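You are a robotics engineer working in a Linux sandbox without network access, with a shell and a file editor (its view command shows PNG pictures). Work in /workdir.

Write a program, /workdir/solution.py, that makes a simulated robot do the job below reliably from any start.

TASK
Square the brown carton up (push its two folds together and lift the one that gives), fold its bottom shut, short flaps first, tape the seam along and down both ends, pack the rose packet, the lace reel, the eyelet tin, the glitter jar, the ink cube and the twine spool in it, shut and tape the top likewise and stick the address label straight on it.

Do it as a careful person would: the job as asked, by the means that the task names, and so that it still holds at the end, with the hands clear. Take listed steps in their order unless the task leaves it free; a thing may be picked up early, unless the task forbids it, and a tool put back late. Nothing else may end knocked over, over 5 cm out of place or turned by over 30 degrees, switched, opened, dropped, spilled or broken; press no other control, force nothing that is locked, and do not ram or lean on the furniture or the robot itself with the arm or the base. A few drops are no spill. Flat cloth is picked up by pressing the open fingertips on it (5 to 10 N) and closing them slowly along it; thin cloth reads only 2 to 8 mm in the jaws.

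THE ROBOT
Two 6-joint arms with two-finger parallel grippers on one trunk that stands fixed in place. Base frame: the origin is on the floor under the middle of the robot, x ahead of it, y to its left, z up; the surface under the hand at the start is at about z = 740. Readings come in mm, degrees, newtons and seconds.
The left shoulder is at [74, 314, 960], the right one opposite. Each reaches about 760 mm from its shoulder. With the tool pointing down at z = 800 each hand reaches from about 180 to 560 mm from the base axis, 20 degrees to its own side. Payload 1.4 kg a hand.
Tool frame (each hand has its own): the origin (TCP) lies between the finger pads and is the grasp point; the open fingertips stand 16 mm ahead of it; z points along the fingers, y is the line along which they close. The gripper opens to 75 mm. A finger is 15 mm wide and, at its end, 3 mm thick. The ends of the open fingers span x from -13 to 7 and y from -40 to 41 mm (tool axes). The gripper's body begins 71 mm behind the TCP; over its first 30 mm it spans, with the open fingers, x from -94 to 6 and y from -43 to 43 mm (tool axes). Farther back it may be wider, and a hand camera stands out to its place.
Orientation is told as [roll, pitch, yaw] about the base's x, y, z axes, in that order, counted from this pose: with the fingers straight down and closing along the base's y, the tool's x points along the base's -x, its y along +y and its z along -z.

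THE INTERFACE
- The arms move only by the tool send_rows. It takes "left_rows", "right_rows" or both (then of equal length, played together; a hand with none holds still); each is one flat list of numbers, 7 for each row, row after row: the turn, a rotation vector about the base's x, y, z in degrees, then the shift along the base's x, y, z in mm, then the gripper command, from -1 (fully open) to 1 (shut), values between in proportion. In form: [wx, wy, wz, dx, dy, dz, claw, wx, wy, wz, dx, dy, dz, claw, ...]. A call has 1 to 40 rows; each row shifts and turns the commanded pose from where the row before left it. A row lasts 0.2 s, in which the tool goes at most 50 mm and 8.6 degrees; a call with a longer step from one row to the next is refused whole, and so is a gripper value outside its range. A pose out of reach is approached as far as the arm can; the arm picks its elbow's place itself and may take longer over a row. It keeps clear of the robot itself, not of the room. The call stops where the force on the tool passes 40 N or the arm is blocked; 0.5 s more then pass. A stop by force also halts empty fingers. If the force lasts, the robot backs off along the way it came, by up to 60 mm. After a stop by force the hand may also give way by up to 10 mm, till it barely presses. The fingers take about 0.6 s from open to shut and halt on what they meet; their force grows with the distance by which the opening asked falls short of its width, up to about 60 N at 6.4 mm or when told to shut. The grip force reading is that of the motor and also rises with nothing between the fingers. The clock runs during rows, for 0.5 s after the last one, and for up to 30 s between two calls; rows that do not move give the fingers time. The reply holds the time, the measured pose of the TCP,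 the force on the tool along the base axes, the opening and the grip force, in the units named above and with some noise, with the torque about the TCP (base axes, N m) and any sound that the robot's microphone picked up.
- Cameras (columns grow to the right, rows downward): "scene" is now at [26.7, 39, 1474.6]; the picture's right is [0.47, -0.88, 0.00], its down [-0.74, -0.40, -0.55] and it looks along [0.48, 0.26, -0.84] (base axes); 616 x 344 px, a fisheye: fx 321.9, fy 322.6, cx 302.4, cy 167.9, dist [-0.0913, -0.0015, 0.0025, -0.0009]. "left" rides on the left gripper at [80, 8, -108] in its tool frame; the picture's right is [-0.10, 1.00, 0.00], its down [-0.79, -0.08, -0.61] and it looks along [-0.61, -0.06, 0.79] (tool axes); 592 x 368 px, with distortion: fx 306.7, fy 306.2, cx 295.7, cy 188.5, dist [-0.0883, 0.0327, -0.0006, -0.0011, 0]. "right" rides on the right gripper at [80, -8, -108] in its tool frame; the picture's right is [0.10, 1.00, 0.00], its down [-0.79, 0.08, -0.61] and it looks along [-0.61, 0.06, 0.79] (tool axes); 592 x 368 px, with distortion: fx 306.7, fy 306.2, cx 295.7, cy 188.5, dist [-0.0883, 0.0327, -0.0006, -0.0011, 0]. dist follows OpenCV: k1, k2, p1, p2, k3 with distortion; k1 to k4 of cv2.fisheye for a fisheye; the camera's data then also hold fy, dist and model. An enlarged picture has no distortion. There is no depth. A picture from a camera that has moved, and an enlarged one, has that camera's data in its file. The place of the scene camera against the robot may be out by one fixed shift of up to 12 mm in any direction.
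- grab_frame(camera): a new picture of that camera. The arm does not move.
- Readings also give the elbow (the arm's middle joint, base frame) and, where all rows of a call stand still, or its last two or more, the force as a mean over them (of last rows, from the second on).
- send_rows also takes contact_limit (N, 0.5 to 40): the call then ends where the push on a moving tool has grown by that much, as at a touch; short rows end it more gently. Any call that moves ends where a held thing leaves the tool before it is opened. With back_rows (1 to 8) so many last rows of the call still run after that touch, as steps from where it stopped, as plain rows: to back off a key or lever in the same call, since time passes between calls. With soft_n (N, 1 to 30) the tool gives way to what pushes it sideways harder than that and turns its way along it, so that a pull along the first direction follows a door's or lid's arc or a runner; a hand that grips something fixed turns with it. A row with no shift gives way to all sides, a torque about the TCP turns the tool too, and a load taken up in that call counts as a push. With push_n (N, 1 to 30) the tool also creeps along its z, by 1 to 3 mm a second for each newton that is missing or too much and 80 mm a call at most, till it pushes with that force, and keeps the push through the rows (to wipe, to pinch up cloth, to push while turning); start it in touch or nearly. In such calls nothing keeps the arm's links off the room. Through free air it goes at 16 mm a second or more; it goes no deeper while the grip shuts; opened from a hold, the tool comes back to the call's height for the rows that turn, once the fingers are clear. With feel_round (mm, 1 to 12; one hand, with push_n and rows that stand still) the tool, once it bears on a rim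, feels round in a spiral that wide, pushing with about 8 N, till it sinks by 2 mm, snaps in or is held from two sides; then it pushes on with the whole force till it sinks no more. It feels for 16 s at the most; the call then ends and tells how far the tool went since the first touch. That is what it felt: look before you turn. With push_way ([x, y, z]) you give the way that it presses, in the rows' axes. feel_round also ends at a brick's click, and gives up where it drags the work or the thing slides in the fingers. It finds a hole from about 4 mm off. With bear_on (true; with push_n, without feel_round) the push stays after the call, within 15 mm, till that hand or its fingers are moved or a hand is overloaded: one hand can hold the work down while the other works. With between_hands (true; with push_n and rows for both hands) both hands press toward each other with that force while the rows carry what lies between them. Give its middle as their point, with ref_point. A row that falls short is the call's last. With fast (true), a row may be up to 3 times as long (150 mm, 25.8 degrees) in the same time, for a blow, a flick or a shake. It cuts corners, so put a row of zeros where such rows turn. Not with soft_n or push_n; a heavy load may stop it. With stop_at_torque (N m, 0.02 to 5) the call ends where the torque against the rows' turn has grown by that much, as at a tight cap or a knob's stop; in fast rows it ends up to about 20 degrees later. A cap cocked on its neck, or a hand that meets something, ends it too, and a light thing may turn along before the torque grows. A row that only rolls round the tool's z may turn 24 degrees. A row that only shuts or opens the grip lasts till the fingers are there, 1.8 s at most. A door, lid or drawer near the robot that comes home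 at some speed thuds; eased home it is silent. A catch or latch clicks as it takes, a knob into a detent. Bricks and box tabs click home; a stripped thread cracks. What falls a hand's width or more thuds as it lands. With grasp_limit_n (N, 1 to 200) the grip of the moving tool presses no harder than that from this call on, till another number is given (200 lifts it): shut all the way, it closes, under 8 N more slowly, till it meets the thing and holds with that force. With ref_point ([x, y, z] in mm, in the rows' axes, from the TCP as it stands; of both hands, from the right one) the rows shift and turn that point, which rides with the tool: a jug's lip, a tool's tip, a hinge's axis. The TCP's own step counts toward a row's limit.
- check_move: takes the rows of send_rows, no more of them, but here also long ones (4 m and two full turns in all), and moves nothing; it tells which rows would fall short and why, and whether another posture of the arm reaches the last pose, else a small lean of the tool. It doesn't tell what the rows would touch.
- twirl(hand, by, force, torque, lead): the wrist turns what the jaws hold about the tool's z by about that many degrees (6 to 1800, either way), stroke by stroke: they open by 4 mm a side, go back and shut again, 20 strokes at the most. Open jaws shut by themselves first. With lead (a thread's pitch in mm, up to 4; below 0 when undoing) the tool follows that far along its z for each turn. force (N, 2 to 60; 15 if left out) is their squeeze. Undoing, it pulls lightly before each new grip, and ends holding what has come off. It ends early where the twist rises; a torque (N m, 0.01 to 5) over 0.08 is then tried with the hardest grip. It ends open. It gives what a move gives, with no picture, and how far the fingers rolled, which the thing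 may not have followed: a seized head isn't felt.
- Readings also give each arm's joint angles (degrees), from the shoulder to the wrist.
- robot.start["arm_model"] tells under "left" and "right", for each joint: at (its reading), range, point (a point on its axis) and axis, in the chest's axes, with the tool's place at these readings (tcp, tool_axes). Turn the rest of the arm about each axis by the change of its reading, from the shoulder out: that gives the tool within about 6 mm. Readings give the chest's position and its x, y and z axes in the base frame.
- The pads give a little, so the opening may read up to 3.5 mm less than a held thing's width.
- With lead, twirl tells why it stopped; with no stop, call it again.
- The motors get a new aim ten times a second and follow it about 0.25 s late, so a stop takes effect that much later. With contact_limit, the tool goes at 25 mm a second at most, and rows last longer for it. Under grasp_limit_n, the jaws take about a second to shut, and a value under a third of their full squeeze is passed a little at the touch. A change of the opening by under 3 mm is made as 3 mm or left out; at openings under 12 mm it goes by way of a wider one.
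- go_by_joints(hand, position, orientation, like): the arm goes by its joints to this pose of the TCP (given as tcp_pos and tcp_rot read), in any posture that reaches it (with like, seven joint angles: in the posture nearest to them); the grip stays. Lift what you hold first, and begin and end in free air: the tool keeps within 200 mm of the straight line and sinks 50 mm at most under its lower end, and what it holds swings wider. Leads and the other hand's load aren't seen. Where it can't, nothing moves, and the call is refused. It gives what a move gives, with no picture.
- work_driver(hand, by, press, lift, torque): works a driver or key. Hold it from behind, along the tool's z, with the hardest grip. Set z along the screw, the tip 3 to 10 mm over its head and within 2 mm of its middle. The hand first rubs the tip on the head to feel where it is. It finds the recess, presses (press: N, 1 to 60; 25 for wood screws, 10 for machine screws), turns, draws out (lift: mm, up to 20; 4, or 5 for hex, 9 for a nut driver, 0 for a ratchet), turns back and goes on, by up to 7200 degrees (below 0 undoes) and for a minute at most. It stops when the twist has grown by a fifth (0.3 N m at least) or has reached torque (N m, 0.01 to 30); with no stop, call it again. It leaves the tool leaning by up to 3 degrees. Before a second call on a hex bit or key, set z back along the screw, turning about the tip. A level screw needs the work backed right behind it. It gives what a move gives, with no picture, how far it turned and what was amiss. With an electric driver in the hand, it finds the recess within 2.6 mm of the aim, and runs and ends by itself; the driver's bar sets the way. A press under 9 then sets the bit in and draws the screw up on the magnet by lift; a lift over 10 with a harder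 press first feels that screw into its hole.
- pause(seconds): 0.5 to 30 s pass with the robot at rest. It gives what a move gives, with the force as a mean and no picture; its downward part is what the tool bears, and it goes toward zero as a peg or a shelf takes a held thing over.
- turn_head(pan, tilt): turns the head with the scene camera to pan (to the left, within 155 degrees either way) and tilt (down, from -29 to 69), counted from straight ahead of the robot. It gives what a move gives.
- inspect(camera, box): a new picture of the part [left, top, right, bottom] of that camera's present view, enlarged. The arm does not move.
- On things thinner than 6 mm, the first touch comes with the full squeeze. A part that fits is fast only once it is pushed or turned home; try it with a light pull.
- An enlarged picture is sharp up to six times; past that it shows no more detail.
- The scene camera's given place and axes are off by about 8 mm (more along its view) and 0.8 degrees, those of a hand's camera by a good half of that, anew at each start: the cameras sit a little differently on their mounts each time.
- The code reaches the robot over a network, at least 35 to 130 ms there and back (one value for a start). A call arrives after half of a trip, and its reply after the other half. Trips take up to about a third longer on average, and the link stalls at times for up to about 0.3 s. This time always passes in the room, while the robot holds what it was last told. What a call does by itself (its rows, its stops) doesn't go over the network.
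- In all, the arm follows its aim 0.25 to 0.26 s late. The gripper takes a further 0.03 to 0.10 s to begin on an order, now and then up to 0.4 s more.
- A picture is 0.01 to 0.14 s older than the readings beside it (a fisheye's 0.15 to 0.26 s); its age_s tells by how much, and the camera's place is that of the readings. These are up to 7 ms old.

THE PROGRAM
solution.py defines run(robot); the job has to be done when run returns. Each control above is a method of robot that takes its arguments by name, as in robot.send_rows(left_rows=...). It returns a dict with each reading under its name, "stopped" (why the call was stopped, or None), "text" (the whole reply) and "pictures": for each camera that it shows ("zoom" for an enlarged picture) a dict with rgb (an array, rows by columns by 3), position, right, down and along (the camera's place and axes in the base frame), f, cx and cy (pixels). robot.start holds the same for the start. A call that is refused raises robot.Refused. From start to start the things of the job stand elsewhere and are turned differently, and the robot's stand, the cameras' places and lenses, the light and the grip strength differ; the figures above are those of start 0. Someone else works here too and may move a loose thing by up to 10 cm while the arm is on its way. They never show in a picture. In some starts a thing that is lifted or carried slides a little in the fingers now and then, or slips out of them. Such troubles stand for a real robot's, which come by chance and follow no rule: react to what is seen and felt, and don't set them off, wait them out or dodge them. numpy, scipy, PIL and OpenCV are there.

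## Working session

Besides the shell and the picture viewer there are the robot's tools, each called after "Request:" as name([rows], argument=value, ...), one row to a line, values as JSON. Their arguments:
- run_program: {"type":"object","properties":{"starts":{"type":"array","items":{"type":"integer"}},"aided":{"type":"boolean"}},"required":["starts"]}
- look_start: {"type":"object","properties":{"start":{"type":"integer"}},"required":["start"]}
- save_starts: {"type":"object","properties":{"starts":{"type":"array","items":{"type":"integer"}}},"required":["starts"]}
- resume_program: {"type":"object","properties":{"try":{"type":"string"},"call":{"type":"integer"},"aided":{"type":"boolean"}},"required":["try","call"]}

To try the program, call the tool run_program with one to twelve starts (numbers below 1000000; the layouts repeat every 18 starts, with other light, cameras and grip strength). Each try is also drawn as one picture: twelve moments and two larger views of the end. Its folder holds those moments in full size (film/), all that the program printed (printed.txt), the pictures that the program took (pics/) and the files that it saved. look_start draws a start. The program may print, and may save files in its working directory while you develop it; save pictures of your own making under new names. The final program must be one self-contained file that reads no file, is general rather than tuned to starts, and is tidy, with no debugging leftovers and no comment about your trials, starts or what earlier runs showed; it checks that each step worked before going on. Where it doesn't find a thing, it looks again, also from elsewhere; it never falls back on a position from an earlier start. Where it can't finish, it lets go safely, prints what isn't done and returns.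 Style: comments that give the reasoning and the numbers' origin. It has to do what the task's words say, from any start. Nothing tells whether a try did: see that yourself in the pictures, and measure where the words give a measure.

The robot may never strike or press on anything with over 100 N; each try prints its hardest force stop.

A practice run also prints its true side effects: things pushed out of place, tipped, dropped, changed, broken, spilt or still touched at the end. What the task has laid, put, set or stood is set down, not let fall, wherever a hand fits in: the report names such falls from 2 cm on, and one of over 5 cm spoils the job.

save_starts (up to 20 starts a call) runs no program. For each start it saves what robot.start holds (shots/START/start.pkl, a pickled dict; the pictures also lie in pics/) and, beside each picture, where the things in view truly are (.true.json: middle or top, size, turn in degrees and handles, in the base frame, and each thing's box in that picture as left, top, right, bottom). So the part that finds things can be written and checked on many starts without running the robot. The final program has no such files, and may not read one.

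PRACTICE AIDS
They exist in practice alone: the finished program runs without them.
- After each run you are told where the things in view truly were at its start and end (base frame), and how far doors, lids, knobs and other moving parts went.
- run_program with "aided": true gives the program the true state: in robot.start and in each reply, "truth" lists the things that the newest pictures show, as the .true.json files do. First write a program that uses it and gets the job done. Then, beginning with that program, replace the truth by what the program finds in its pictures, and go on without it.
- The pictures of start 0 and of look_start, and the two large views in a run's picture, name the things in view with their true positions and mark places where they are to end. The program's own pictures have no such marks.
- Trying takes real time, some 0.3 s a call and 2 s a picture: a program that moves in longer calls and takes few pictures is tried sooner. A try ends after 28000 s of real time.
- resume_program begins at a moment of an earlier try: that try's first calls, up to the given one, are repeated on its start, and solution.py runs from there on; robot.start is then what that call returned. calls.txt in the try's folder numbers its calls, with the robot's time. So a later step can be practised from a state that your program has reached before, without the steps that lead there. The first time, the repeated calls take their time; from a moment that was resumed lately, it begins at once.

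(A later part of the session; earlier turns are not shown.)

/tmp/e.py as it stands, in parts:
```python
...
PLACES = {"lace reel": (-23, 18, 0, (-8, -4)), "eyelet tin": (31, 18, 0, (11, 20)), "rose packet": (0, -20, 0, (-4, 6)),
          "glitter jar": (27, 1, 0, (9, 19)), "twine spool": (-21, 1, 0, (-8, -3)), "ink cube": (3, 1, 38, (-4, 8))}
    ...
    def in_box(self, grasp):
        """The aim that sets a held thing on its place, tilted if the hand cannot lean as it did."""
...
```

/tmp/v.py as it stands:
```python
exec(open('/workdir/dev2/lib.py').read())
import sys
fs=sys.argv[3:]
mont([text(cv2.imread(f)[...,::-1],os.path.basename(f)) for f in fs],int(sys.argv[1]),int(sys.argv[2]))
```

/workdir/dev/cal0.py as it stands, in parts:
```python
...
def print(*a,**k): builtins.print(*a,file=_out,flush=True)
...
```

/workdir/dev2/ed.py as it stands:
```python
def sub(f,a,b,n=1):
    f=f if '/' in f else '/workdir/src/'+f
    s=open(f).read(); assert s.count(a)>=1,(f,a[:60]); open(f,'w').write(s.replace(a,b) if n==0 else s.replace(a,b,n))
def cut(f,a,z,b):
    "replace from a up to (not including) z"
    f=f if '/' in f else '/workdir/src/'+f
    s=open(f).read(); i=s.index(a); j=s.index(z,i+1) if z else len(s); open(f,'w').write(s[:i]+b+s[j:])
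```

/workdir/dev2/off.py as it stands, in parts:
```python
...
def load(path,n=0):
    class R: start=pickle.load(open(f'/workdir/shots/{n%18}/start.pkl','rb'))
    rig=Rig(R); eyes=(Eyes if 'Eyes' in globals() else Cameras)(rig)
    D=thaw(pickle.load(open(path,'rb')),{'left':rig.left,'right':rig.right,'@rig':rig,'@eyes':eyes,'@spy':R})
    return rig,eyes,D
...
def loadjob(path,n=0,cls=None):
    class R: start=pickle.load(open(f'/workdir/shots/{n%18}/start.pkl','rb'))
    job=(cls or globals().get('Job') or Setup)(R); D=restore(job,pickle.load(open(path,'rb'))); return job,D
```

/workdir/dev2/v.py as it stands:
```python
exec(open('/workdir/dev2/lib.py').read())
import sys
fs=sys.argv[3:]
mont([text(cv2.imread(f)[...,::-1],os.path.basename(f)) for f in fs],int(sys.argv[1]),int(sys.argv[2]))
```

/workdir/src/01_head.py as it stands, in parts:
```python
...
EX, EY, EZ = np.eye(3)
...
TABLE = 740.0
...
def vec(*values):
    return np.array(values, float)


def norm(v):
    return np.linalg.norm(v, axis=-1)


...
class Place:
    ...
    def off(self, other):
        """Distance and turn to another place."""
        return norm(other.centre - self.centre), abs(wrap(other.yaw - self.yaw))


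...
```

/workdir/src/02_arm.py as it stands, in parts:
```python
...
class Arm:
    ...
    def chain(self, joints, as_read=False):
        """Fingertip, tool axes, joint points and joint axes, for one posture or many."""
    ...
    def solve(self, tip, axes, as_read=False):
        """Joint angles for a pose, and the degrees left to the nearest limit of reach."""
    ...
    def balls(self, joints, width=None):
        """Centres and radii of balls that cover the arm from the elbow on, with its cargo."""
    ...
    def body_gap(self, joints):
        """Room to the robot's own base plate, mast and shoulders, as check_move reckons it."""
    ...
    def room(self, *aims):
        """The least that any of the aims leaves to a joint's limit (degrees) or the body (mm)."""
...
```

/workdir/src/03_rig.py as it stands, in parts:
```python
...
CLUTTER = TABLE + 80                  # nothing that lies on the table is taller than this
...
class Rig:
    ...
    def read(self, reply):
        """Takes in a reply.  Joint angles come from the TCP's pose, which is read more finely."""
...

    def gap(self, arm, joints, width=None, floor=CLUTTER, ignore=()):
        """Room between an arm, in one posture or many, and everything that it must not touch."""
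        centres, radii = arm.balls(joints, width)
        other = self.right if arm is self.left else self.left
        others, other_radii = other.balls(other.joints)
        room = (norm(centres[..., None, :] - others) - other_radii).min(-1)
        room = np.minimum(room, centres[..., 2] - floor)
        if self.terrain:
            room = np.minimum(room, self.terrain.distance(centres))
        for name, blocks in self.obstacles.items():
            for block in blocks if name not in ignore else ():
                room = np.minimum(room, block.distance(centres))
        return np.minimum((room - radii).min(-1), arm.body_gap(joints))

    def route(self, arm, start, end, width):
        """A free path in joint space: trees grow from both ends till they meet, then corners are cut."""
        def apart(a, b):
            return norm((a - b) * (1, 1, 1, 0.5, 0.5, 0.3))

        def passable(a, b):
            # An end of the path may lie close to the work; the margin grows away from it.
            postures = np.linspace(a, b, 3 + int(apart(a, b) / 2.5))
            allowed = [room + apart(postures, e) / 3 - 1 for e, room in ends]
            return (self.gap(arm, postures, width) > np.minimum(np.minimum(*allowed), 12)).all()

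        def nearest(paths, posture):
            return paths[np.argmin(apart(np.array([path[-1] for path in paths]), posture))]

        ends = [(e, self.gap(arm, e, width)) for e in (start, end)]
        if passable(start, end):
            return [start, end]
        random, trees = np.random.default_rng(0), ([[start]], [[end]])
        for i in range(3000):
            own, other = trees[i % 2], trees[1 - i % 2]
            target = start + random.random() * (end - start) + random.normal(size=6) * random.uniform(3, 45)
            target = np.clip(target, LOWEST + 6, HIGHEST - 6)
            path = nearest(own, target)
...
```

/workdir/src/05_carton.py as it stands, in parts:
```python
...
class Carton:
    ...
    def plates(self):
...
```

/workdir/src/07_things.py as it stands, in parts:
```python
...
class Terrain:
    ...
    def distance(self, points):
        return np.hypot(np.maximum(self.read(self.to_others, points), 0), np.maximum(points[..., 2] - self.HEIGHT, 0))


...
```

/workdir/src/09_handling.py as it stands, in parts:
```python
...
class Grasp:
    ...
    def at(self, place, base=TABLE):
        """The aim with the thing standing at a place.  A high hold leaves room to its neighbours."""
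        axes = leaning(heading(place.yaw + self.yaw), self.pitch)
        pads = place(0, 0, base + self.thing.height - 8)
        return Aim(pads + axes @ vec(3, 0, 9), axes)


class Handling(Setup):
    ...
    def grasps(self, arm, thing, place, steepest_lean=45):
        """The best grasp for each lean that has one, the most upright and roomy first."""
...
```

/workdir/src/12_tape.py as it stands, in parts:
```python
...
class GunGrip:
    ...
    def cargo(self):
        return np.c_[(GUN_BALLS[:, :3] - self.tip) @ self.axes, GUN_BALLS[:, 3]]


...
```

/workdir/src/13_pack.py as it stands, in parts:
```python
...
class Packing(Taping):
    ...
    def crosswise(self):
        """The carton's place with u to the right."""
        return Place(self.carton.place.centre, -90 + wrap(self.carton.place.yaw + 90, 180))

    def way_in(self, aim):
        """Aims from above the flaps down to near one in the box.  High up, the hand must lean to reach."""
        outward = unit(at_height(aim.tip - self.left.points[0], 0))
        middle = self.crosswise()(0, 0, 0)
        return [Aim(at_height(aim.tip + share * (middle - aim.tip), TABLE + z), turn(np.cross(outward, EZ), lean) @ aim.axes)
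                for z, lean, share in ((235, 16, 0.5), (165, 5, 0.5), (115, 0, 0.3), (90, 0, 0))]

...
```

```bash
cd /workdir; cat src/11_fold.py src/12_tape.py; cat dev2/off.py dev2/mk.py dev2/spy.py dev2/lib.py dev2/ed.py
```

```text
# ------------------------------------------------------------- standing up, folding flaps

PINCH = 20                            # N on the board


class Folding(Squaring):
    """Stands the carton up, turns it and folds its upper flaps.

    A hand can only push a flap sideways, for the far flap is out of reach from behind.  So the
    short flaps are folded with the carton crosswise, and the long ones after a quarter turn.
    """

    def pinch(self, aim, depth):
        """Takes a flap with the left hand."""
        rig, arm = self.rig, self.left
        rig.travel(arm, aim.back(depth), 48)
        rig.move(arm, aim.back(depth / 2))
        rig.settle(arm, within=1.5)
        rig.move(arm, aim)
        if not 1.5 < rig.grip(arm, 0, PINCH) < 6:
            self.unpinch(-depth * aim.axes[:, 2])
            raise Trouble("the fingers missed the carton's flap")

    def unpinch(self, retreat):
        self.rig.grip(self.left, 45)
        self.rig.shift(self.left, retreat)

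    def stand_up(self):
        """Lifts the lying tube by its upper bottom flap and sets it on end, bottom up."""
        place, corner = self.carton.place, self.carton.corner
        middle = place(WIDTH / 2 * cos(corner), 0, TABLE + BOARD + WIDTH / 2)
        tip = place(20 + WIDTH * cos(corner), -110, TABLE + WIDTH * sin(corner) + 1.5 * BOARD)
        flat = tool_axes(place.v * cos(50) + place.u * sin(50), -place.u)      # in the flap's plane

        def carrying(tipped, share, lift):
            rotation = turn(EZ, share * (-90 - place.yaw)) @ turn(-place.u, tipped)
            height = TABLE + (LONG_WALL / 2 + FLAP) * sin(tipped) + (WIDTH / 2 + BOARD) * cos(tipped) + lift
            centre = at_height(middle + share * (self.work - middle), height)
            return Aim(centre + rotation @ (tip - middle), rotation @ flat).pushing(1.1 * EZ, centre)

        # The hand cannot lie level here, so it bends the flap up till the tube follows.
        self.pinch(Aim(tip, turn(-place.u, 18) @ flat), 52)
        self.mark("pinched")
        stages = ((14, 0, 6), (25, 0.3, 15), (45, 0.7, 22), (65, 1, 22), (85, 1, 20), (90, 1, 15))
        self.rig.move(self.left, *[carrying(*stage) for stage in stages], step=12)
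        self.rig.move(self.left, carrying(90, 1, 1).slack(), step=4)
        self.unpinch(42 * EZ + 50 * EY)
        self.note_carton(Carton(Place(self.work, -90), corner=corner))

    def on_flap(self, outward, hinge, radius, angle, lean, camera_side, force, away=0):
        """A shut hand on a flap that is folded in by `angle`, `radius` from its hinge."""
        along, normal = EZ * cos(angle) - outward * sin(angle), outward * cos(angle) + EZ * sin(angle)
        tip = hinge + radius * along + (4 + away) * normal
        return Aim(tip, leaning(-outward, lean, camera_side)).pushing(-force * normal)

    def on_shorts(self, angles, away=0):
        carton, paths = self.carton, {}
        for arm in self.rig.arms:
            outward = carton.place.u * arm.side * np.sign(carton.place.u[1])
            hinge = carton.place(0, 0, carton.middle + SHORT_WALL / 2) + outward * (LENGTH + BOARD) / 2
            # The hand rights itself to stay off the rim, but leans enough to clear the other hand.
            paths[arm] = [self.on_flap(outward, hinge, 62, angle, np.interp(angle, (0, 90, 130, 150, 170), (55, 35, 30, 22, 12)),
                                       outward, 0 if away else np.interp(angle, (0, 60), (0, 3.5)),
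                                       away + np.interp(angle, (100, 140), (0, 3))) for angle in angles]
        return paths

    def fold_shorts(self, deepest=158):
        """A crease keeps about 0.6 of the angle it was held at, so the flaps go far into the box."""
        rig = self.rig
        for arm, (aim,) in self.on_shorts([0], 40).items():
            rig.travel(arm, aim, 0)
        rig.follow(self.on_shorts([0, 15, 30, 45, 60, 75, 90, 105, 120, 135, 147, deepest]), step=7)
        rig.wait(10)
        self.mark("shorts")
        rig.follow(self.on_shorts([147, 135, 120, 105, 90]), step=10)
        rig.follow(self.on_shorts([80, 60], 25), step=12)
        self.note_carton(self.carton.but(short=(92, 92)))

    def quarter_turn(self, sense, centre, lift):
        """Turns the carton by the long flap that is on the far side when it stands crosswise."""
        old = self.carton.place
        start = Place(old.centre, (90 if sense > 0 else 180) + wrap(old.yaw - (90 if sense > 0 else 180), 180))
        end = Place(centre, 180 if sense > 0 else 90)

        def holding(share, up):
            place = Place(start.centre + share * (end.centre - start.centre), start.yaw + share * (end.yaw - start.yaw))
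            return Aim(place(20, -(WIDTH + BOARD) / 2, self.carton.rim + FLAP - 24 + up), leaning(-place.u, 50))

        self.pinch(holding(0, 0), 75)
        self.rig.move(self.left, *[holding(share, lift) for share in np.linspace(0, 1, 7)], step=12)
        self.rig.move(self.left, holding(1, 0), step=4)
        self.unpinch(42 * EZ + 50 * end.u)
        self.note_carton(self.carton.but(place=Place(end.centre, old.yaw + end.yaw - start.yaw)))

    def seam(self):
        """The carton's place with u pointing away from the robot."""
        return Place(self.carton.place.centre, wrap(self.carton.place.yaw, 180))

    def on_longs(self, angles, away=0):
        place, paths = self.seam(), {}
        for arm in self.rig.arms:
            outward = place.v * arm.side
            hinge = place(0, arm.side * (WIDTH + BOARD) / 2, self.carton.rim)
            paths[arm] = [self.on_flap(outward, hinge, 55, angle, np.interp(angle, (0, 90), (55, 40)), -place.u,
                                       0 if away else np.interp(angle, (0, 60, 80, 90), (0, 4, 6, 10)), away) for angle in angles]
        return paths

    def astride(self, across, above, force=0):
        """The left hand with one open finger on each long flap, near the robot's end of the seam."""
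        place = self.seam()
        axes = leaning(heading(place.yaw - 35), 35)
        return Aim(place(-70, across, self.carton.top + 3 + above) + 3 * axes[:, 0], axes).pushing(-force * EZ)

    def fold_longs(self):
        """The long flaps spring back, so the left hand ends up holding both."""
        rig, left, right = self.rig, self.left, self.right
        for arm, (aim,) in self.on_longs([0], 40).items():
            rig.travel(arm, aim, 0)
        rig.follow(self.on_longs([0, 15, 30, 45, 60, 70, 80, 90]), step=6, rest=2)
        self.mark("longs")
        if max(arm.lag[2] for arm in rig.arms) > 7:
            rig.follow(self.on_longs([70, 45, 20], 15))
            raise Trouble("the long flaps jam on the short ones")
        rig.wait(3)
        rig.move(left, *self.on_longs([75, 60])[left], *self.on_longs([50], 35)[left], step=10)
        left.jaws = FULL_OPEN
        rig.move(left, self.astride(8, 80), step=20)
        rig.move(left, self.astride(8, 35), self.astride(0, 1), self.astride(0, 0, 14), step=5, rest=1)
        self.mark("astride")
        self.note_carton(self.carton.but(long=(90, 90), short=(90, 90)))
        rig.move(right, right.aim.slack().shifted(25 * EZ - 10 * self.seam().v), step=6)
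        rig.shift(right, 40 * EZ - 120 * self.seam().v, step=25)


# --------------------------------------------------------------------------------- taping

# In the gun's frame (u from the handle to the roller, v to the blade's side, z up as it lies).
ROLLER, ROLLER_RADIUS = vec(234, -33, 0), 12.5
GUN_MIDDLE, GUN_WEIGHT = vec(125, 10, -5), 4.8
GUN_BALLS = vec((-45, 0, 0, 18), (0, 0, 0, 18), (55, 30, 0, 30), (127, 28, 0, 56), (185, -15, 0, 38), (228, -22, 0, 36))
HANDLE_HEIGHT = TABLE + 29
ROLLING = 9                           # N on the roller; tape takes hold from about 6 N


class GunGrip:
    """How the right hand holds the gun's handle: `along` it, and leaning toward the roller."""

    def __init__(self, along, lean, camera_side):
        self.axes = tool_axes(vec(sin(lean), 0, -cos(lean)), camera_side * EX)
        self.tip = along * EX + TIP_AHEAD * self.axes[:, 2]

    def at(self, origin, axes, borne=1):
        aim = Aim(origin + axes @ self.tip, axes @ self.axes)
        return aim.pushing(borne * GUN_WEIGHT * EZ, origin + axes @ GUN_MIDDLE)

    def lying(self, place, lift=0, borne=0):
        return self.at(place(0, 0, HANDLE_HEIGHT + lift), place.axes, borne)

    def rolling(self, roller, axes, force=ZERO):
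        return self.at(roller - axes @ ROLLER, axes).pushing(force, roller)

    def gun_in(self, pose):
        """The gun's origin and axes, given the hand's pose."""
        axes = pose.axes @ self.axes.T
        return pose.tip - axes @ self.tip, axes

    def cargo(self):
        return np.c_[(GUN_BALLS[:, :3] - self.tip) @ self.axes, GUN_BALLS[:, 3]]


def carrying_grip():
    """Reaches the gun as it lies at first, but not the whole seam."""
    return GunGrip(30, 25, -1)


def taping_grip():
    """Reaches the whole seam, but the gun must lie turned to the left to be taken so."""
    return GunGrip(40, 22, 1)


class Taping(Folding):
    """Handles the tape gun.  It is drawn toward the robot, nose down."""

    def gun_ease(self, grip, place):
        return self.fits(self.right, [grip.lying(place), grip.lying(place, 90), grip.lying(place, 45, 1)], 56, [self.gun.name])

    def choose_gun_rest(self):
        """A free place beside the work where both grips reach the gun."""
        terrain, rated = self.rig.terrain, []
        for x, y, yaw in grid(np.arange(250, 400, 15), np.arange(-500, -360, 15), (55, 65, 75)).reshape(-1, 3):
            place = Place(vec(x, y, 0), yaw)
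            centres = place(0, 0, TABLE + 10) + GUN_BALLS[:, :3] @ place.axes.T
            room = min((terrain.distance(centres) - GUN_BALLS[:, 3]).min(),
                       (norm((centres - self.work)[:, :2]) - GUN_BALLS[:, 3]).min() - 150,     # the turning carton
                       terrain.read(terrain.to_edge, centres[3:]).min() - 25)
            if room > 3:
                rated.append((min(room, 15, *(self.gun_ease(grip, place) for grip in (carrying_grip(), taping_grip())))
                              - norm(place.centre - vec(300, -410, 0)) / 50 - abs(yaw - 65) / 10, place))
        rating, place = max(rated, key=lambda pair: pair[0], default=(-9, None))
        if rating < -2:
            raise Trouble("there is no room to lay the tape gun ready")
        return place

    def take_gun(self, grip):
        rig, arm, gun = self.rig, self.right, self.gun
        rig.travel(arm, grip.lying(gun.place, 90), 56)
        self.look("over")
        rig.move(arm, grip.lying(gun.place, 40))
        rig.settle(arm, within=1)
        rig.move(arm, grip.lying(gun.place))
        rig.settle(arm, within=1.5)
        if not 18 < rig.grip(arm, 0) < 26:
            raise Trouble("the fingers missed the tape gun's handle")
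        rig.move(arm, grip.lying(gun.place, 3, 1), grip.lying(gun.place, 60, 1), step=8, rest=1)
        arm.cargo = grip.cargo()
        rig.obstacles[gun.name] = []
        self.look("held")

    def lay_gun(self, grip, place):
        rig, arm = self.rig, self.right
        rig.travel(arm, grip.lying(place, 60, 1))
        rig.move(arm, grip.lying(place, 12, 1))
        rig.settle(arm, within=1.5)
        rig.move(arm, grip.lying(place, 0, 1), grip.lying(place), step=3)
        rig.grip(arm, 56)
        arm.cargo = arm.cargo[:0]
        rig.move(arm, grip.lying(place, 90), step=20)
        self.note(self.gun, place)

    def lay_gun_ready(self):
        self.gun_home, self.gun_rest = self.gun.place, self.choose_gun_rest()
        self.take_gun(carrying_grip())
        self.lay_gun(carrying_grip(), self.gun_rest)

    def look(self, word):
        pass

    def beside_tape(self, above, force=0):
        """The shut left hand on the left long flap, clear of the gun."""
        place = self.seam()
        return Aim(place(-40, 60, self.carton.top + 3 + above), leaning(-place.v, 46, -place.u)).pushing(-force * EZ)

    def tape_seam(self, grip):
        rig, left, right, place = self.rig, self.left, self.right, self.seam()
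        wall, top = LENGTH / 2 + BOARD + ROLLER_RADIUS, ROLLER_RADIUS
        drift = np.zeros((2, 3))      # a shift and a turn that keep the roller on its track

        def roll(u, z, slope, force=(0, 0), step=4):
            roller, push = place(u, 0, self.carton.top + z), force[0] * place.u + force[1] * EZ
            axes = spin(drift[1]) @ place.axes @ turn(EY, slope) @ turn(EX, 90)
            rig.follow({right: [grip.rolling(roller + drift[0], axes, push)],
                        left: [hold.pushing(-0.7 * force[0] * place.u)]}, step=step)
            origin, axes = grip.gun_in(right.pose)
            missing = roller - origin - axes @ ROLLER
            drift[0] = np.clip(drift[0] + 0.5 * (missing - push * (missing @ push) / (push @ push + 1e-9)), -12, 12)
            drift[1] = np.clip(drift[1] + 0.5 * np.degrees(np.cross(axes[:, 2], -place.v)), -5, 5)
            self.rolled(grip, u, z, slope, force, drift.ravel())

        hold = left.aim.pushing(-6 * EZ)
        rig.travel(right, grip.rolling(place(120, -130, self.carton.top + 40), place.axes @ turn(EY, 66) @ turn(EX, 90)))
        for u, z, slope in ((135, 36, 70), (160, 10, 73), (152, -54, 75)):
            roll(u, z, slope, step=15)
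        roll(wall, -54, 75, (-3, 0))
        for z in (-54, -46, -36, -26, -14):
            roll(wall, z, 75, (-ROLLING, 0))
        # The end walls jut out under the flaps, and a roller that cuts a corner gets caught there.
        roll(wall, -12, 75, (-1, 0))
        roll(wall + 3, 18, 73, step=6)
        roll(106, 20, 72, step=6)
        roll(106, top, 72, (0, -4))
        for u in (104, 90, 76, 62):
            roll(u, top, 72, (0, -ROLLING))
        self.mark("half")
        # The tape holds the flaps now, and the left hand makes way.
        rig.lift_off(left, 20 * EZ + 12 * place.v)
        left.jaws = 0
        rig.move(left, left.aim.shifted(50 * place.v), self.beside_tape(20), self.beside_tape(6), step=10)
        rig.bear(left, self.beside_tape(0), -20 * EZ)
        hold = left.aim
        for u in np.linspace(48, -108, 12):
            roll(u, top, np.interp(u, (-108, 60), (40, 72)), (0, -ROLLING), 5)
        roll(-112, top, 40, (0, -1))
        roll(-wall - 4, 14, 40, step=6)
        roll(-wall - 10, -18, 40, step=6)
        roll(-wall, -17, 40, (3, 0))
        for z in (-14, -22, -32, -42, -52):
            roll(-wall, z, 42, (ROLLING, 0))
        self.mark("near")
        # Raising the handle brings the blade down on the tape.
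        for slope in (48, 54, 60):
            roll(-wall, -52, slope, (5, 0))
        for u, z in ((-150, -50), (-165, -20), (-165, 40)):
            roll(u, z, 62, step=8)
        rig.lift_off(left, 60 * EZ + 40 * place.v)
        self.mark("taped")

    def rolled(self, *a):
        pass
exec(open('/workdir/dev2/lib.py').read())
_src=open('/workdir/dev2/spy.py').read().replace("_out = open('out.txt', 'w')","_out=sys.stdout"); exec(_src)
def load(path,n=0):
    class R: start=pickle.load(open(f'/workdir/shots/{n%18}/start.pkl','rb'))
    rig=Rig(R); eyes=(Eyes if 'Eyes' in globals() else Cameras)(rig)
    D=thaw(pickle.load(open(path,'rb')),{'left':rig.left,'right':rig.right,'@rig':rig,'@eyes':eyes,'@spy':R})
    return rig,eyes,D
def ring(place):
    o,n=flat_outline(); return place.centre+((o+n*25)*[1,1,0]+TABLE*EZ)@place.axes.T
NAMES=['rose packet','lace reel','eyelet tin','glitter jar','ink cube','twine spool']
def truth_map(t,place):
    "maps true xy/yaw into my frame, given the carton in both"
    d=place.yaw-t['yaw']; return lambda o,key='centre': Place(place.centre+turn(EZ,d)@(at_height(np.ravel(o[key]),0)-at_height(t['centre'],0)),o.get('yaw',0)+d)
def loadjob(path,n=0,cls=None):
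    class R: start=pickle.load(open(f'/workdir/shots/{n%18}/start.pkl','rb'))
    job=(cls or globals().get('Job') or Setup)(R); D=restore(job,pickle.load(open(path,'rb'))); return job,D
#!/usr/bin/env python3
"mk.py STAGES.py [last] [run checkpoint]: joins src and the harness into solution.py"
import sys,glob,base64,zlib,re,pickle,py_compile
a=sys.argv[1:]; src=''.join(open(f).read() for f in sorted(glob.glob('/workdir/src/[0-9]*.py')))
top=re.findall(r'^class (\w+)',src,re.M)[-1]; state=''
if len(a)>3:
    raw=open(f'/workdir/runs/{a[2]}/k_{a[3]}.pkl','rb').read(); state=base64.b64encode(zlib.compress(raw)).decode(); print('resume',a[2],'call',dict(pickle.loads(raw)[1])['n'])
d='/workdir/dev2/'
open('/workdir/solution.py','w').write(src+open(d+'spy.py').read()+f'TOP={top}\nLAST={a[1] if len(a)>1 else None!r}\nSTATE={state!r}\n'+open(d+'stage.py').read()+open(d+a[0]).read())
py_compile.compile('/workdir/solution.py',doraise=True)


# ---- dev harness
import pickle, builtins, time, base64, traceback, json
np.set_printoptions(precision=1, suppress=True, linewidth=200)
_out = open('out.txt', 'w')
def log(*a): builtins.print(*a, file=_out, flush=True)
class Spy:
    def __init__(s, robot, n=0):
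        s.robot, s.n, s.start, s.Refused = robot, n, robot.start, robot.Refused
        s.truth, s.clock, s.now = {}, robot.start.get('clock', 0), {}; s.note(robot.start)
    def note(s, r):
        if r.get('truth'):
            s.now = {t['name']: t for t in r['truth']}; s.truth.update(s.now)
        s.clock = r.get('clock', s.clock)
        for l in r.get('text', '').split('\n'):
            if 'out of reach' in l: log('   !', s.n, l[:160])
        if r.get('stopped'): log('   ! stopped', s.n, str(r['stopped'])[:100])
    def __getattr__(s, name):
        f = getattr(s.robot, name)
        def call(**k):
            s.n += 1; r = f(**k); s.note(r); return r
        return call
def freeze(o):
    if isinstance(o, Spy): return ('@spy',)
    if isinstance(o, Arm): return ('@arm', o.name)
    if isinstance(o, Rig): return ('@rig',)
    if type(o).__name__ in ('Cameras', 'Eyes', 'TrueEyes'): return ('@eyes',)
    if isinstance(o, dict): return ('@dict', [(freeze(k), freeze(v)) for k, v in o.items()])
    if isinstance(o, (list, tuple)): return ('@list' if isinstance(o, list) else '@tuple', [freeze(v) for v in o])
    if hasattr(o, '__dict__') and type(o).__name__ in globals(): return ('@obj', type(o).__name__, freeze(vars(o)))
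    return o
def thaw(o, refs):
    if not isinstance(o, tuple): return o
    if o[0] == '@dict': return {thaw(k, refs): thaw(v, refs) for k, v in o[1]}
    if o[0] == '@list': return [thaw(v, refs) for v in o[1]]
    if o[0] == '@tuple': return tuple(thaw(v, refs) for v in o[1])
    if o[0] == '@obj':
        x = object.__new__(globals()[o[1]]); vars(x).update(thaw(o[2], refs)); return x
    return refs[o[-1]]
def restore(job, frozen):
    rig=job.rig; D=thaw(frozen,{'left':rig.left,'right':rig.right,'@rig':rig,'@eyes':job.eyes,'@spy':rig.robot})
    vars(job).update(D['job']); vars(rig).update(D['rig']); vars(job.eyes).update(D['eyes'])
    for a,v in zip(rig.arms,D['arms']): vars(a).update(v)
    return D
import glob,pickle,json,sys,time,os
exec(''.join(open(f).read() for f in sorted(glob.glob('/workdir/src/[0-9]*.py'))))
np.set_printoptions(precision=1,suppress=True,linewidth=190)
def save(im,name='/tmp/a.png'): cv2.imwrite(name,np.ascontiguousarray(im[...,::-1]))
def mont(ims,cols,w=None):
    if w: ims=[cv2.resize(i,(w,int(i.shape[0]*w/i.shape[1])),interpolation=cv2.INTER_AREA if w<i.shape[1] else cv2.INTER_CUBIC) for i in ims]
    H=max(i.shape[0] for i in ims);W=max(i.shape[1] for i in ims)
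    M=np.zeros((H*((len(ims)+cols-1)//cols),W*cols,3),np.uint8)
    for k,i in enumerate(ims): M[k//cols*H:k//cols*H+i.shape[0],k%cols*W:k%cols*W+i.shape[1]]=i if i.ndim==3 else i[...,None]
    save(M)
def dots(im,px,col=(255,0,255),k=1,r=1):
    for u in px: cv2.circle(im,(int((u[0]+.5)*k*16-8),int((u[1]+.5)*k*16-8)),r*16,col,-1,cv2.LINE_AA,4)
    return im
def text(im,s):
    im=im.copy(); cv2.putText(im,s,(4,18),0,.55,(255,255,0),2); return im
def sub(f,a,b,n=1):
    f=f if '/' in f else '/workdir/src/'+f
    s=open(f).read(); assert s.count(a)>=1,(f,a[:60]); open(f,'w').write(s.replace(a,b) if n==0 else s.replace(a,b,n))
def cut(f,a,z,b):
    "replace from a up to (not including) z"
    f=f if '/' in f else '/workdir/src/'+f
    s=open(f).read(); i=s.index(a); j=s.index(z,i+1) if z else len(s); open(f,'w').write(s[:i]+b+s[j:])
```

```bash
cd /workdir; cat > /tmp/t.py <<'E'
exec(open('/workdir/dev2/off.py').read())
job,D=loadjob('runs/067_start0/k_seeX.pkl',0,Packing)
t=job.items[1]; print(t.name,t.place.centre,t.place.yaw, job.carton.place.centre, job.carton.place.yaw, job.carton.shut_below)
low,high=PLACES[t.name][3]
gs=[g for g in job.grasps(job.left,t,t.place) if low-16<=g.pitch<=high+16]
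g=min(gs, key=lambda g: max(low - g.pitch, g.pitch - high, 0) // 6)
print(g.yaw,g.pitch)
aim=job.in_box(g); print(aim.tip); print(aim.axes)
for w in job.way_in(aim): print(w.tip, job.left.solve(w.tip,w.axes)); print(w.axes)
E
python3 /tmp/t.py; grep -v '^ *$' runs/067_start0/printed.txt | head -20; python3 - <<'E'
import json
print(json.load(open('/workdir/runs/067_start0/pics/394_scene.json')))
E
```

```text
lace reel [267.5 216.    0. ] 0.0 [350.7 -11.    0. ] -89.86577927745057 True
-37.03905134019803 0
[368.6  14.4 758.1]
[[-0.   1.  -0. ]
 [ 1.   0.   0.1]
 [ 0.1  0.  -1. ]]
[359.7   1.7 975. ] (array([ 50.3,  29.8,  65.7,  72.4,  93.8, -39.5]), np.float64(15.61525899808963))
[[ 0.   1.   0.2]
 [ 1.   0.  -0.1]
 [-0.1  0.2 -1. ]]
[359.7   1.7 905. ] (array([ 49.8,  42. ,  62. ,  74.8,  92.4, -39.9]), np.float64(13.17410751520491))
[[-0.   1.   0.1]
 [ 1.   0.   0. ]
 [ 0.   0.1 -1. ]]
[363.2   6.8 855. ] (array([ 48.9,  48.7,  62.3,  72.7,  91.8, -40.9]), np.float64(15.292192441594722))
[[-0.   1.  -0. ]
 [ 1.   0.   0.1]
 [ 0.1  0.  -1. ]]
[368.6  14.4 830. ] (array([ 47.9,  49.3,  67.1,  67.3,  91.9, -42. ]), np.float64(20.692617874148624))
[[-0.   1.  -0. ]
 [ 1.   0.   0.1]
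 [ 0.1  0.  -1. ]]
{'position': [31.6, -5.3, 1470.0], 'right': [-0.0686, -0.9976, 0.0], 'down': [-0.8648, 0.0594, -0.4987], 'along': [0.4975, -0.0342, -0.8668], 'f': 321.9, 'cx': 302.4, 'cy': 167.9, 'fy': 322.6, 'dist': [-0.0913, -0.0015, 0.0025, -0.0009], 'model': 'fisheye', 'age_s': 0.214}
```

```bash
cd /workdir; cat > /tmp/e.py <<'E'
exec(open('/workdir/dev2/ed.py').read())
cut('03_rig.py','    def gap(self','    def route(','''    def gaps(self, arm, joints, width=None, floor=CLUTTER, ignore=()):
        """Room between an arm, in one posture or many, and each thing that it must not touch."""
        centres, radii = arm.balls(joints, width)
        other = self.right if arm is self.left else self.left
        others, other_radii = other.balls(other.joints)
        rooms = [(norm(centres[..., None, :] - others) - other_radii).min(-1), centres[..., 2] - floor]
        if self.terrain:
            rooms.append(self.terrain.distance(centres))
        rooms += [np.min([block.distance(centres) for block in blocks], 0)
                  for name, blocks in self.obstacles.items() if blocks and name not in ignore]
        return np.stack([(room - radii).min(-1) for room in rooms] + [arm.body_gap(joints)], -1)

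    def gap(self, *args, **options):
        return self.gaps(*args, **options).min(-1)

''')
sub('03_rig.py','''            allowed = [room + apart(postures, e) / 3 - 1 for e, room in ends]
            return (self.gap(arm, postures, width) > np.minimum(np.minimum(*allowed), 12)).all()''','''            allowed = [rooms + apart(postures, e)[:, None] / 3 - 1 for e, rooms in ends]
            return (self.gaps(arm, postures, width) > np.minimum(np.minimum(*allowed), 12)).all()''')
sub('03_rig.py','ends = [(e, self.gap(arm, e, width))','ends = [(e, self.gaps(arm, e, width))')
E
python3 /tmp/e.py; cat > /tmp/t.py <<'E'
exec(open('/workdir/dev2/off.py').read())
job,D=loadjob('runs/067_start0/k_seeX.pkl',0,Packing)
arm=job.left; rig=job.rig; box=job.crosswise()
for name in PLACES:
    t=next(i for i in job.items if i.name==name)
    low,high=PLACES[t.name][3]
    gs=[g for g in job.grasps(job.left,t,t.place) if low-16<=g.pitch<=high+16]
    print(name,t.place.centre,[(g.pitch,round(g.yaw)) for g in gs])
    if not gs: continue
    g=min(gs, key=lambda g: max(low - g.pitch, g.pitch - high, 0) // 6)
    aim=job.in_box(g); a=g.at(t.place); arm.cargo=vec((*((t.place(0,0,TABLE+t.height/2)-a.tip)@a.axes),t.radius)); rig.obstacles[name]=[]
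    s=arm.solve(a.tip+50*EZ,a.axes)[0]; w=job.way_in(aim); e=arm.solve(w[0].tip,w[0].axes)[0]
    t0=time.time(); r=rig.route(arm,s,e,t.size[1]); print('  route',len(r),'%.1fs'%(time.time()-t0),[arm.chain(q)[0].round() for q in r])
    print('  room',[round(arm.room(x)) for x in w+[aim]],'carton gap',[round(min(b.distance(c)-rr for b in job.carton.plates() for c,rr in zip(*arm.balls(arm.solve(x.tip,x.axes)[0],t.size[1]+6)))) for x in w+[aim]])
    arm.cargo=arm.cargo[:0]
E
python3 /tmp/t.py
```

```text
lace reel [267.5 216.    0. ] [(0, -37), (-5, -22), (5, -52), (-10, -22), (10, -52)]
  route 4 0.3s [array([265., 218., 799.]), array([315., 200., 898.]), array([381., 128., 961.]), array([360.,   2., 975.])]
  room [14, 11, 13, 19, 31] carton gap [63, 21, 9, 5, -9]
eyelet tin [334. 382.   0.] [(0, 17), (5, 17), (-5, 2), (10, 17), (15, 17), (20, 17), (25, 17), (30, 32), (35, 47)]
  route 3 0.3s [array([333., 382., 799.]), array([457.,  65., 981.]), array([360., -26., 975.])]
  room [30, 27, 28, 31, 39] carton gap [64, 23, 10, 5, -12]
rose packet [441. 368.   0.] [(0, 0), (-5, 0), (5, 0), (10, 0), (15, 0), (-10, 0), (20, 0)]
  route 4 0.2s [array([438., 367., 807.]), array([486.,  83., 977.]), array([439.,  28., 993.]), array([341., -10., 975.])]
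  room [19, 17, 19, 25, 37] carton gap [38, 18, 10, 5, -29]
glitter jar [622.  318.5   0. ] [(25, 2), (30, 2), (35, 2), (20, 2)]
  route 3 0.2s [array([622., 319., 812.]), array([447.,  11., 966.]), array([351., -25., 975.])]
  room [41, 38, 40, 44, 55] carton gap [65, 31, 8, 9, -1]
twine spool [473. 272.   0.] [(0, -19), (5, -19), (-5, -34), (10, -19), (-10, -79)]
  route 3 0.2s [array([470., 272., 811.]), array([464.,  54., 974.]), array([351.,   0., 975.])]
  room [16, 14, 16, 22, 32] carton gap [64, 30, 25, 17, 1]
ink cube [604. 212.   0.] [(-10, 90), (20, 0)]
  route 3 0.2s [array([605., 208., 798.]), array([447.,  -2., 992.]), array([351., -10., 975.])]
  room [13, 11, 12, 17, 23] carton gap [62, 29, 20, 19, 20]
```

```bash
cd /workdir/dev2; ./mk.py s1.py pack 067_start0 seeX
```

```text
resume 067_start0 call 354
```

Request:
resume_program(try="067_start0", call=354, aided=true)

```text
start 0: the program ran to its end; ended at 977 s after 153 calls; force stops 0; side effects: none; picture: runs/068_start0/film.png
truly, at the start (base frame, mm): brown carton middle [405.0, 35.0, 742.0], turned -90.0 degrees; rose packet middle [387.0, 220.0, 757.0], turned 75.0 degrees; brown carton inside top [360.0, 35.0, 828.0], turned -90.0 degrees; lace reel middle [267.0, 219.0, 753.0], turned 16.0 degrees; eyelet tin middle [332.0, 386.0, 753.0], turned 11.0 degrees; glitter jar middle [620.0, 325.0, 759.0], turned 45.0 degrees; ink cube middle [603.0, 218.0, 752.0], turned 109.0 degrees; twine spool middle [607.0, 117.0, 759.0], turned -140.0 degrees; address label middle [640.0, -180.0, 815.0], turned -90.0 degrees; brown carton back bottom flap middle [311.0, -135.0, 752.0], turned to 0.0 degrees (shut 90.0, open 0.0); brown carton front bottom flap middle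 [311.0, 35.0, 742.0], turned to 0.0 degrees (shut 90.0, open 0.0); brown carton left bottom flap middle [315.0, 70.0, 749.0], turned to 0.0 degrees (shut 90.0, open 0.0); brown carton back wall middle [405.0, -135.0, 752.0], turned to 178.0 degrees (shut 90.0, open 0.0); brown carton left wall middle [405.0, 70.0, 749.0], turned to 2.0 degrees (shut 90.0, open 0.0); brown carton back top flap middle [499.0, -135.0, 752.0], turned to 0.0 degrees (shut 90.0, open 0.0); second stapler arm middle [417.0, 485.0, 781.0], turned to -0.0 degrees (shut 0.0, open 9.0)
truly, at the end (base frame, mm): brown carton middle [278.0, -22.0, 792.0], turned 94.0 degrees; rose packet middle [307.0, -25.0, 763.0], turned -85.0 degrees; brown carton inside top [365.0, -15.0, 748.0], turned 94.0 degrees; lace reel middle [415.0, 18.0, 759.0], turned -32.0 degrees; eyelet tin middle [425.0, -36.0, 760.0], turned -90.0 degrees; glitter jar middle [369.0, -41.0, 766.0], turned -43.0 degrees; ink cube middle [367.0, -18.0, 806.0], turned -85.0 degrees; twine spool middle [361.0, 9.0, 773.0], turned 151.0 degrees; address label middle [640.0, -180.0, 815.0], turned -90.0 degrees; brown carton front top flap middle [278.0, -22.0, 886.0], turned to -0.1 degrees (shut 90.0, open 0.0); brown carton back top flap middle [451.0, -2.0, 886.0], turned to -0.5 degrees (shut 90.0, open 0.0); brown carton right top flap middle [355.0, 111.0, 882.0], turned to -1.4 degrees (shut 90.0, open 0.0); brown carton left top flap middle [374.0, -134.0, 882.0], turned to -1.4 degrees (shut 90.0, open 0.0); brown carton back wall middle [451.0, -2.0, 792.0], turned to 92.2 degrees (shut 90.0, open 0.0); brown carton right wall middle [355.0, 110.0, 792.0], turned to 87.8 degrees (shut 90.0, open 0.0); brown carton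 left wall middle [374.0, -133.0, 792.0], turned to 87.8 degrees (shut 90.0, open 0.0)
truly, parts that move: brown carton back bottom flap turns from 90 (shut) to 0 (open) degrees: 0 at the start, -12.7 to 90.5 on the way, 90.2 at the end; brown carton front bottom flap turns from 90 (shut) to 0 (open) degrees: 0 at the start, -0.1 to 90.4 on the way, 90.2 at the end; brown carton left bottom flap turns from 90 (shut) to 0 (open) degrees: 0 at the start, 0 to 159.3 on the way, 89.9 at the end; brown carton back wall turns from 90 (shut) to 0 (open) degrees: 178 at the start, 45 to 178 on the way, 92.2 at the end; brown carton left wall turns from 90 (shut) to 0 (open) degrees: 2 at the start, 2 to 135 on the way, 87.8 at the end; brown carton back top flap turns from 90 (shut) to 0 (open) degrees: 0 at the start, -2.6 to 0.5 on the way, -0.5 at the end; second stapler arm turns from 0 (shut) to 9 (open) degrees: -0 at the start, -0 to -0 on the way, -0 at the end; brown carton front top flap turns from 90 (shut) to 0 (open) degrees: 0 at the start, -0.4 to 2.1 on the way, -0.1 at the end
```

```bash
cd /workdir; cut -c1-260 runs/068_start0/out.txt; python3 dev2/v.py 3 500 runs/068_start0/p*.png
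```

```text
  pick lace reel left 0 True 53.2 score 0.75 362
  see 364 [350.5 -11.3] -89.7 corner 92.2 [1.2 0.8] [0.4 1.6] score 1.00 off 0 0
  @ seen 365 t740 [266.0, -12.0, 792.0] 91.0 90 rw=87.8 rbf=93 fbf=90.3 bbf=90.3 | l [-0.3 -0.1 -0.9] F[ 0.  1. -1.] w53.2
  @ set 373 t754 [276.0, -20.0, 792.0] 94.0 90 bbf=90.3 rbf=92.8 fbf=90.3 rw=87.8 lbf=92.8 | l [ 1.1 -0.7  2.1] F[-1.  1.  0.] w53.2
  @ pushed 382 t768 [280.0, -20.0, 792.0] 94.0 90 bbf=90.3 rbf=90 fbf=90.3 rw=87.8 lbf=92.8 | l [ 0.3 -0.1 -0.5] F[ 1. -2. -1.] w0.0
  packed lace reel 385 | lace reel [-21.2  40.6  -1. ] 5
  pick eyelet tin left 10 True 51.0 score 0.77 393
  see 394 [364.9 -14.6] -86.7 corner 92.3 [-0.9  0.9] [0.4 0.3] score 1.00 off 15 3
  @ seen 395 t788 [280.0, -20.0, 792.0] 94.0 90 rw=87.8 rbf=90 | l [-1.3 -0.7 -2.6] F[ 0. -0. -2.] w51.0
  @ set 403 t802 [280.0, -20.0, 792.0] 94.0 90 bbf=90.3 lbf=90.3 fbf=90.3 lw=87.8 rbf=90 | l [-0.2 -0.3  0.1] F[-3.  2. -1.] w51.0
  @ pushed 409 t813 [280.0, -20.0, 792.0] 94.0 90 bbf=90.3 lbf=90 fbf=90.3 lw=87.8 rbf=90 | l [ 0.8 -0.7  0.4] F[-6.  5.  2.] w0.0
  packed eyelet tin 412 | lace reel [-27.8  47.1  -1. ] 5 | eyelet tin [26.9 54.3  0. ] 8
  pick rose packet left 0 True 50.8 score 0.75 420
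  see 421 [364.6 -15.1] -86.7 corner 92.1 [-1.2  1.1] [0.4 0.1] score 0.99 off 1 0
  @ seen 422 t833 [280.0, -20.0, 792.0] 94.0 90 rw=87.8 rbf=90 | l [-0.4 -0.4 -0.7] F[ 1.  0. -2.] w50.8
  @ set 431 t848 [280.0, -20.0, 792.0] 94.0 90 fbf=90.3 bbf=90.3 lbf=90 rbf=90 lw=87.8 | l [ 4.7 -5.6  3.7] F[-0.  0.  3.] w50.8
  @ pushed 438 t860 [279.0, -22.0, 792.0] 94.0 90 fbf=90.2 bbf=90.2 rbf=90 lbf=90 rw=87.8 | l [1.1 0.8 0.6] F[ 5. -4. -1.] w0.0
  packed rose packet 441 | rose packet [  6.3 -52.6  -1. ] 3 | lace reel [-27.9  46.1  -1. ] 5 | eyelet tin [25.9 54.3  0. ] 8
  pick glitter jar left 20 True 43.8 score 0.64 449
  see 450 [363.1 -16.4] -86.2 corner 92.1 [-1.2 -0.5] [ 0.4 -0.1] score 0.99 off 2 1
  @ seen 451 t880 [279.0, -22.0, 792.0] 94.0 90 rw=87.8 rbf=90 | l [-3.  -0.6 -2.2] F[-0.  0. -2.] w43.8
  @ set 458 t892 [279.0, -22.0, 792.0] 94.0 90 lbf=90 fbf=90.2 bbf=90.2 lw=87.8 rbf=90 | l [ 1.9 -2.2  1.9] F[-1. -1.  4.] w43.8
  packed glitter jar 462 | rose packet [  7.1 -56.6  -1. ] 3 | lace reel [-27.9  46.1  -1. ] 5 | eyelet tin [25.1 58.4  0. ] 8 | glitter jar [26.2  2.2 -0.5] 8
  pick twine spool left 0 True 45.2 score 0.90 470
  see 471 [363.1 -16.3] -86.2 corner 92.1 [-1.2 -0.5] [0.4 0.8] score 0.99 off 0 0
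  @ seen 472 t915 [278.0, -22.0, 792.0] 94.0 90 rw=87.8 rbf=90 | l [-0.5 -0.2 -3.3] F[-0. -1. -2.] w45.2
  @ set 479 t927 [278.0, -22.0, 792.0] 94.0 90 fbf=90.2 bbf=90.2 rbf=89.9 rw=87.8 lbf=89.9 | l [-3.5 -0.9  7.5] F[-3. -2. 14.] w45.8
  packed twine spool 483 | rose packet [  5.9 -58.6  -1. ] 3 | lace reel [-28.6  50.1  -1. ] 6 | eyelet tin [25.1 58.4  0. ] 8 | glitter jar [26.2  2.2 -0.5] 8 | twine spool [-21.3  -3.5   7. ] 43
  pick ink cube left -10 True 49.8 score 0.57 493
  see 494 [363.2 -16.3] -86.2 corner 92.1 [-1.2 -0.5] [0.4 0.9] score 0.99 off 0 0
  @ seen 495 t954 [278.0, -22.0, 792.0] 94.0 90 rw=87.8 rbf=89.9 | l [-2.5 -0.  -2.7] F[-7.  1. -0.] w49.8
  @ set 503 t970 [278.0, -22.0, 792.0] 94.0 90 bbf=90.2 fbf=90.2 rbf=89.9 lbf=89.9 | l [0.6 2.  5.3] F[ 1. -4.  8.] w50.0
  packed ink cube 507 | rose packet [  5.9 -58.6  -1. ] 3 | lace reel [-29.4  52.2  -1. ] 6 | eyelet tin [25.1 58.4  0. ] 8 | ink cube [ 3.1  1.8 47. ] 24 | glitter jar [26.2  2.2 -0.5] 8 | twine spool [-24.2  -2.3   7. ] 40
== pack call 507 t976
real 281
```

View /tmp/a.png

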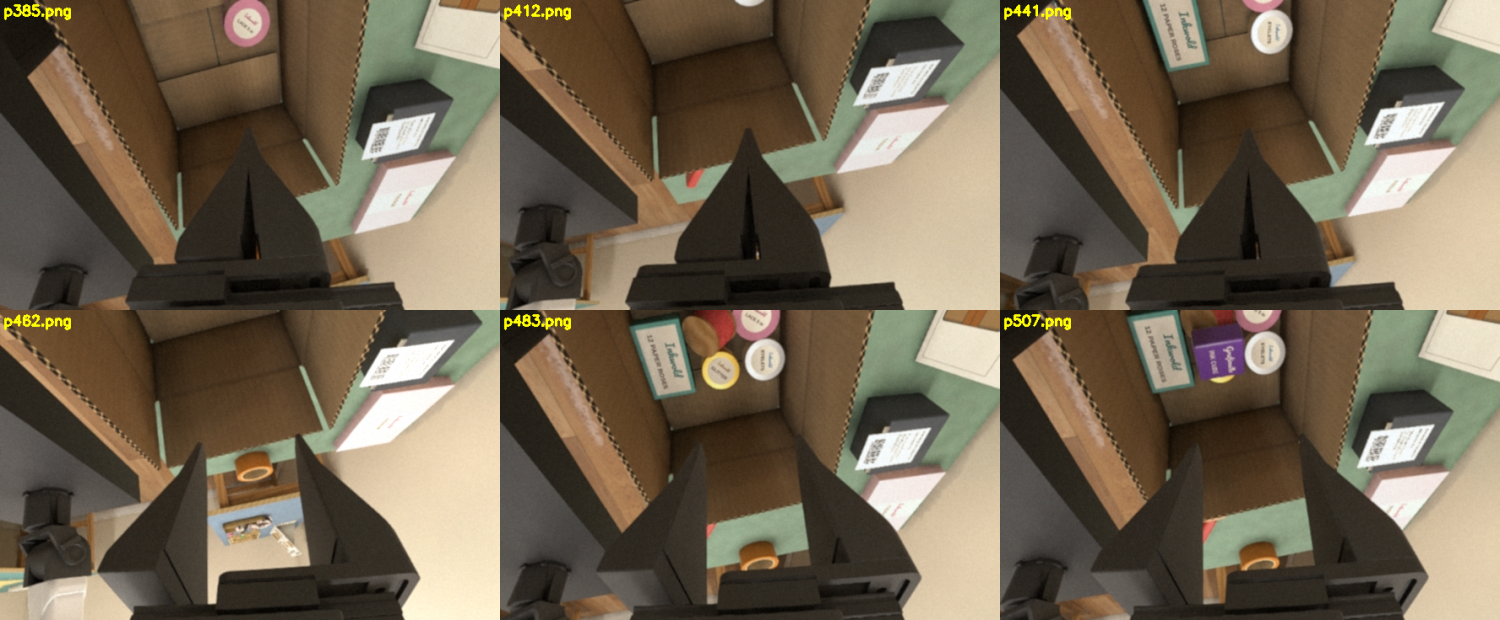

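```bash
cd /workdir; python3 - <<'E'
import cv2,numpy as np
ims=[cv2.resize(cv2.imread(f'runs/068_start0/{n}.png')[60:260,180:400],None,fx=3,fy=3,interpolation=cv2.INTER_CUBIC) for n in ('m373_set','m403_set')]
cv2.imwrite('/tmp/a.png',np.hstack(ims))
E
sed -n 364,376p runs/068_start0/calls.txt
```

```text
364 740.2 s inspect
365 740.6 s grab_frame
366 744.4 s send_rows
367 747.2 s send_rows
368 748.0 s send_rows
369 748.8 s send_rows
370 749.7 s send_rows
371 752.1 s send_rows
372 753.5 s send_rows
373 753.6 s grab_frame
374 755.6 s send_rows
375 757.1 s send_rows
376 759.3 s send_rows
```

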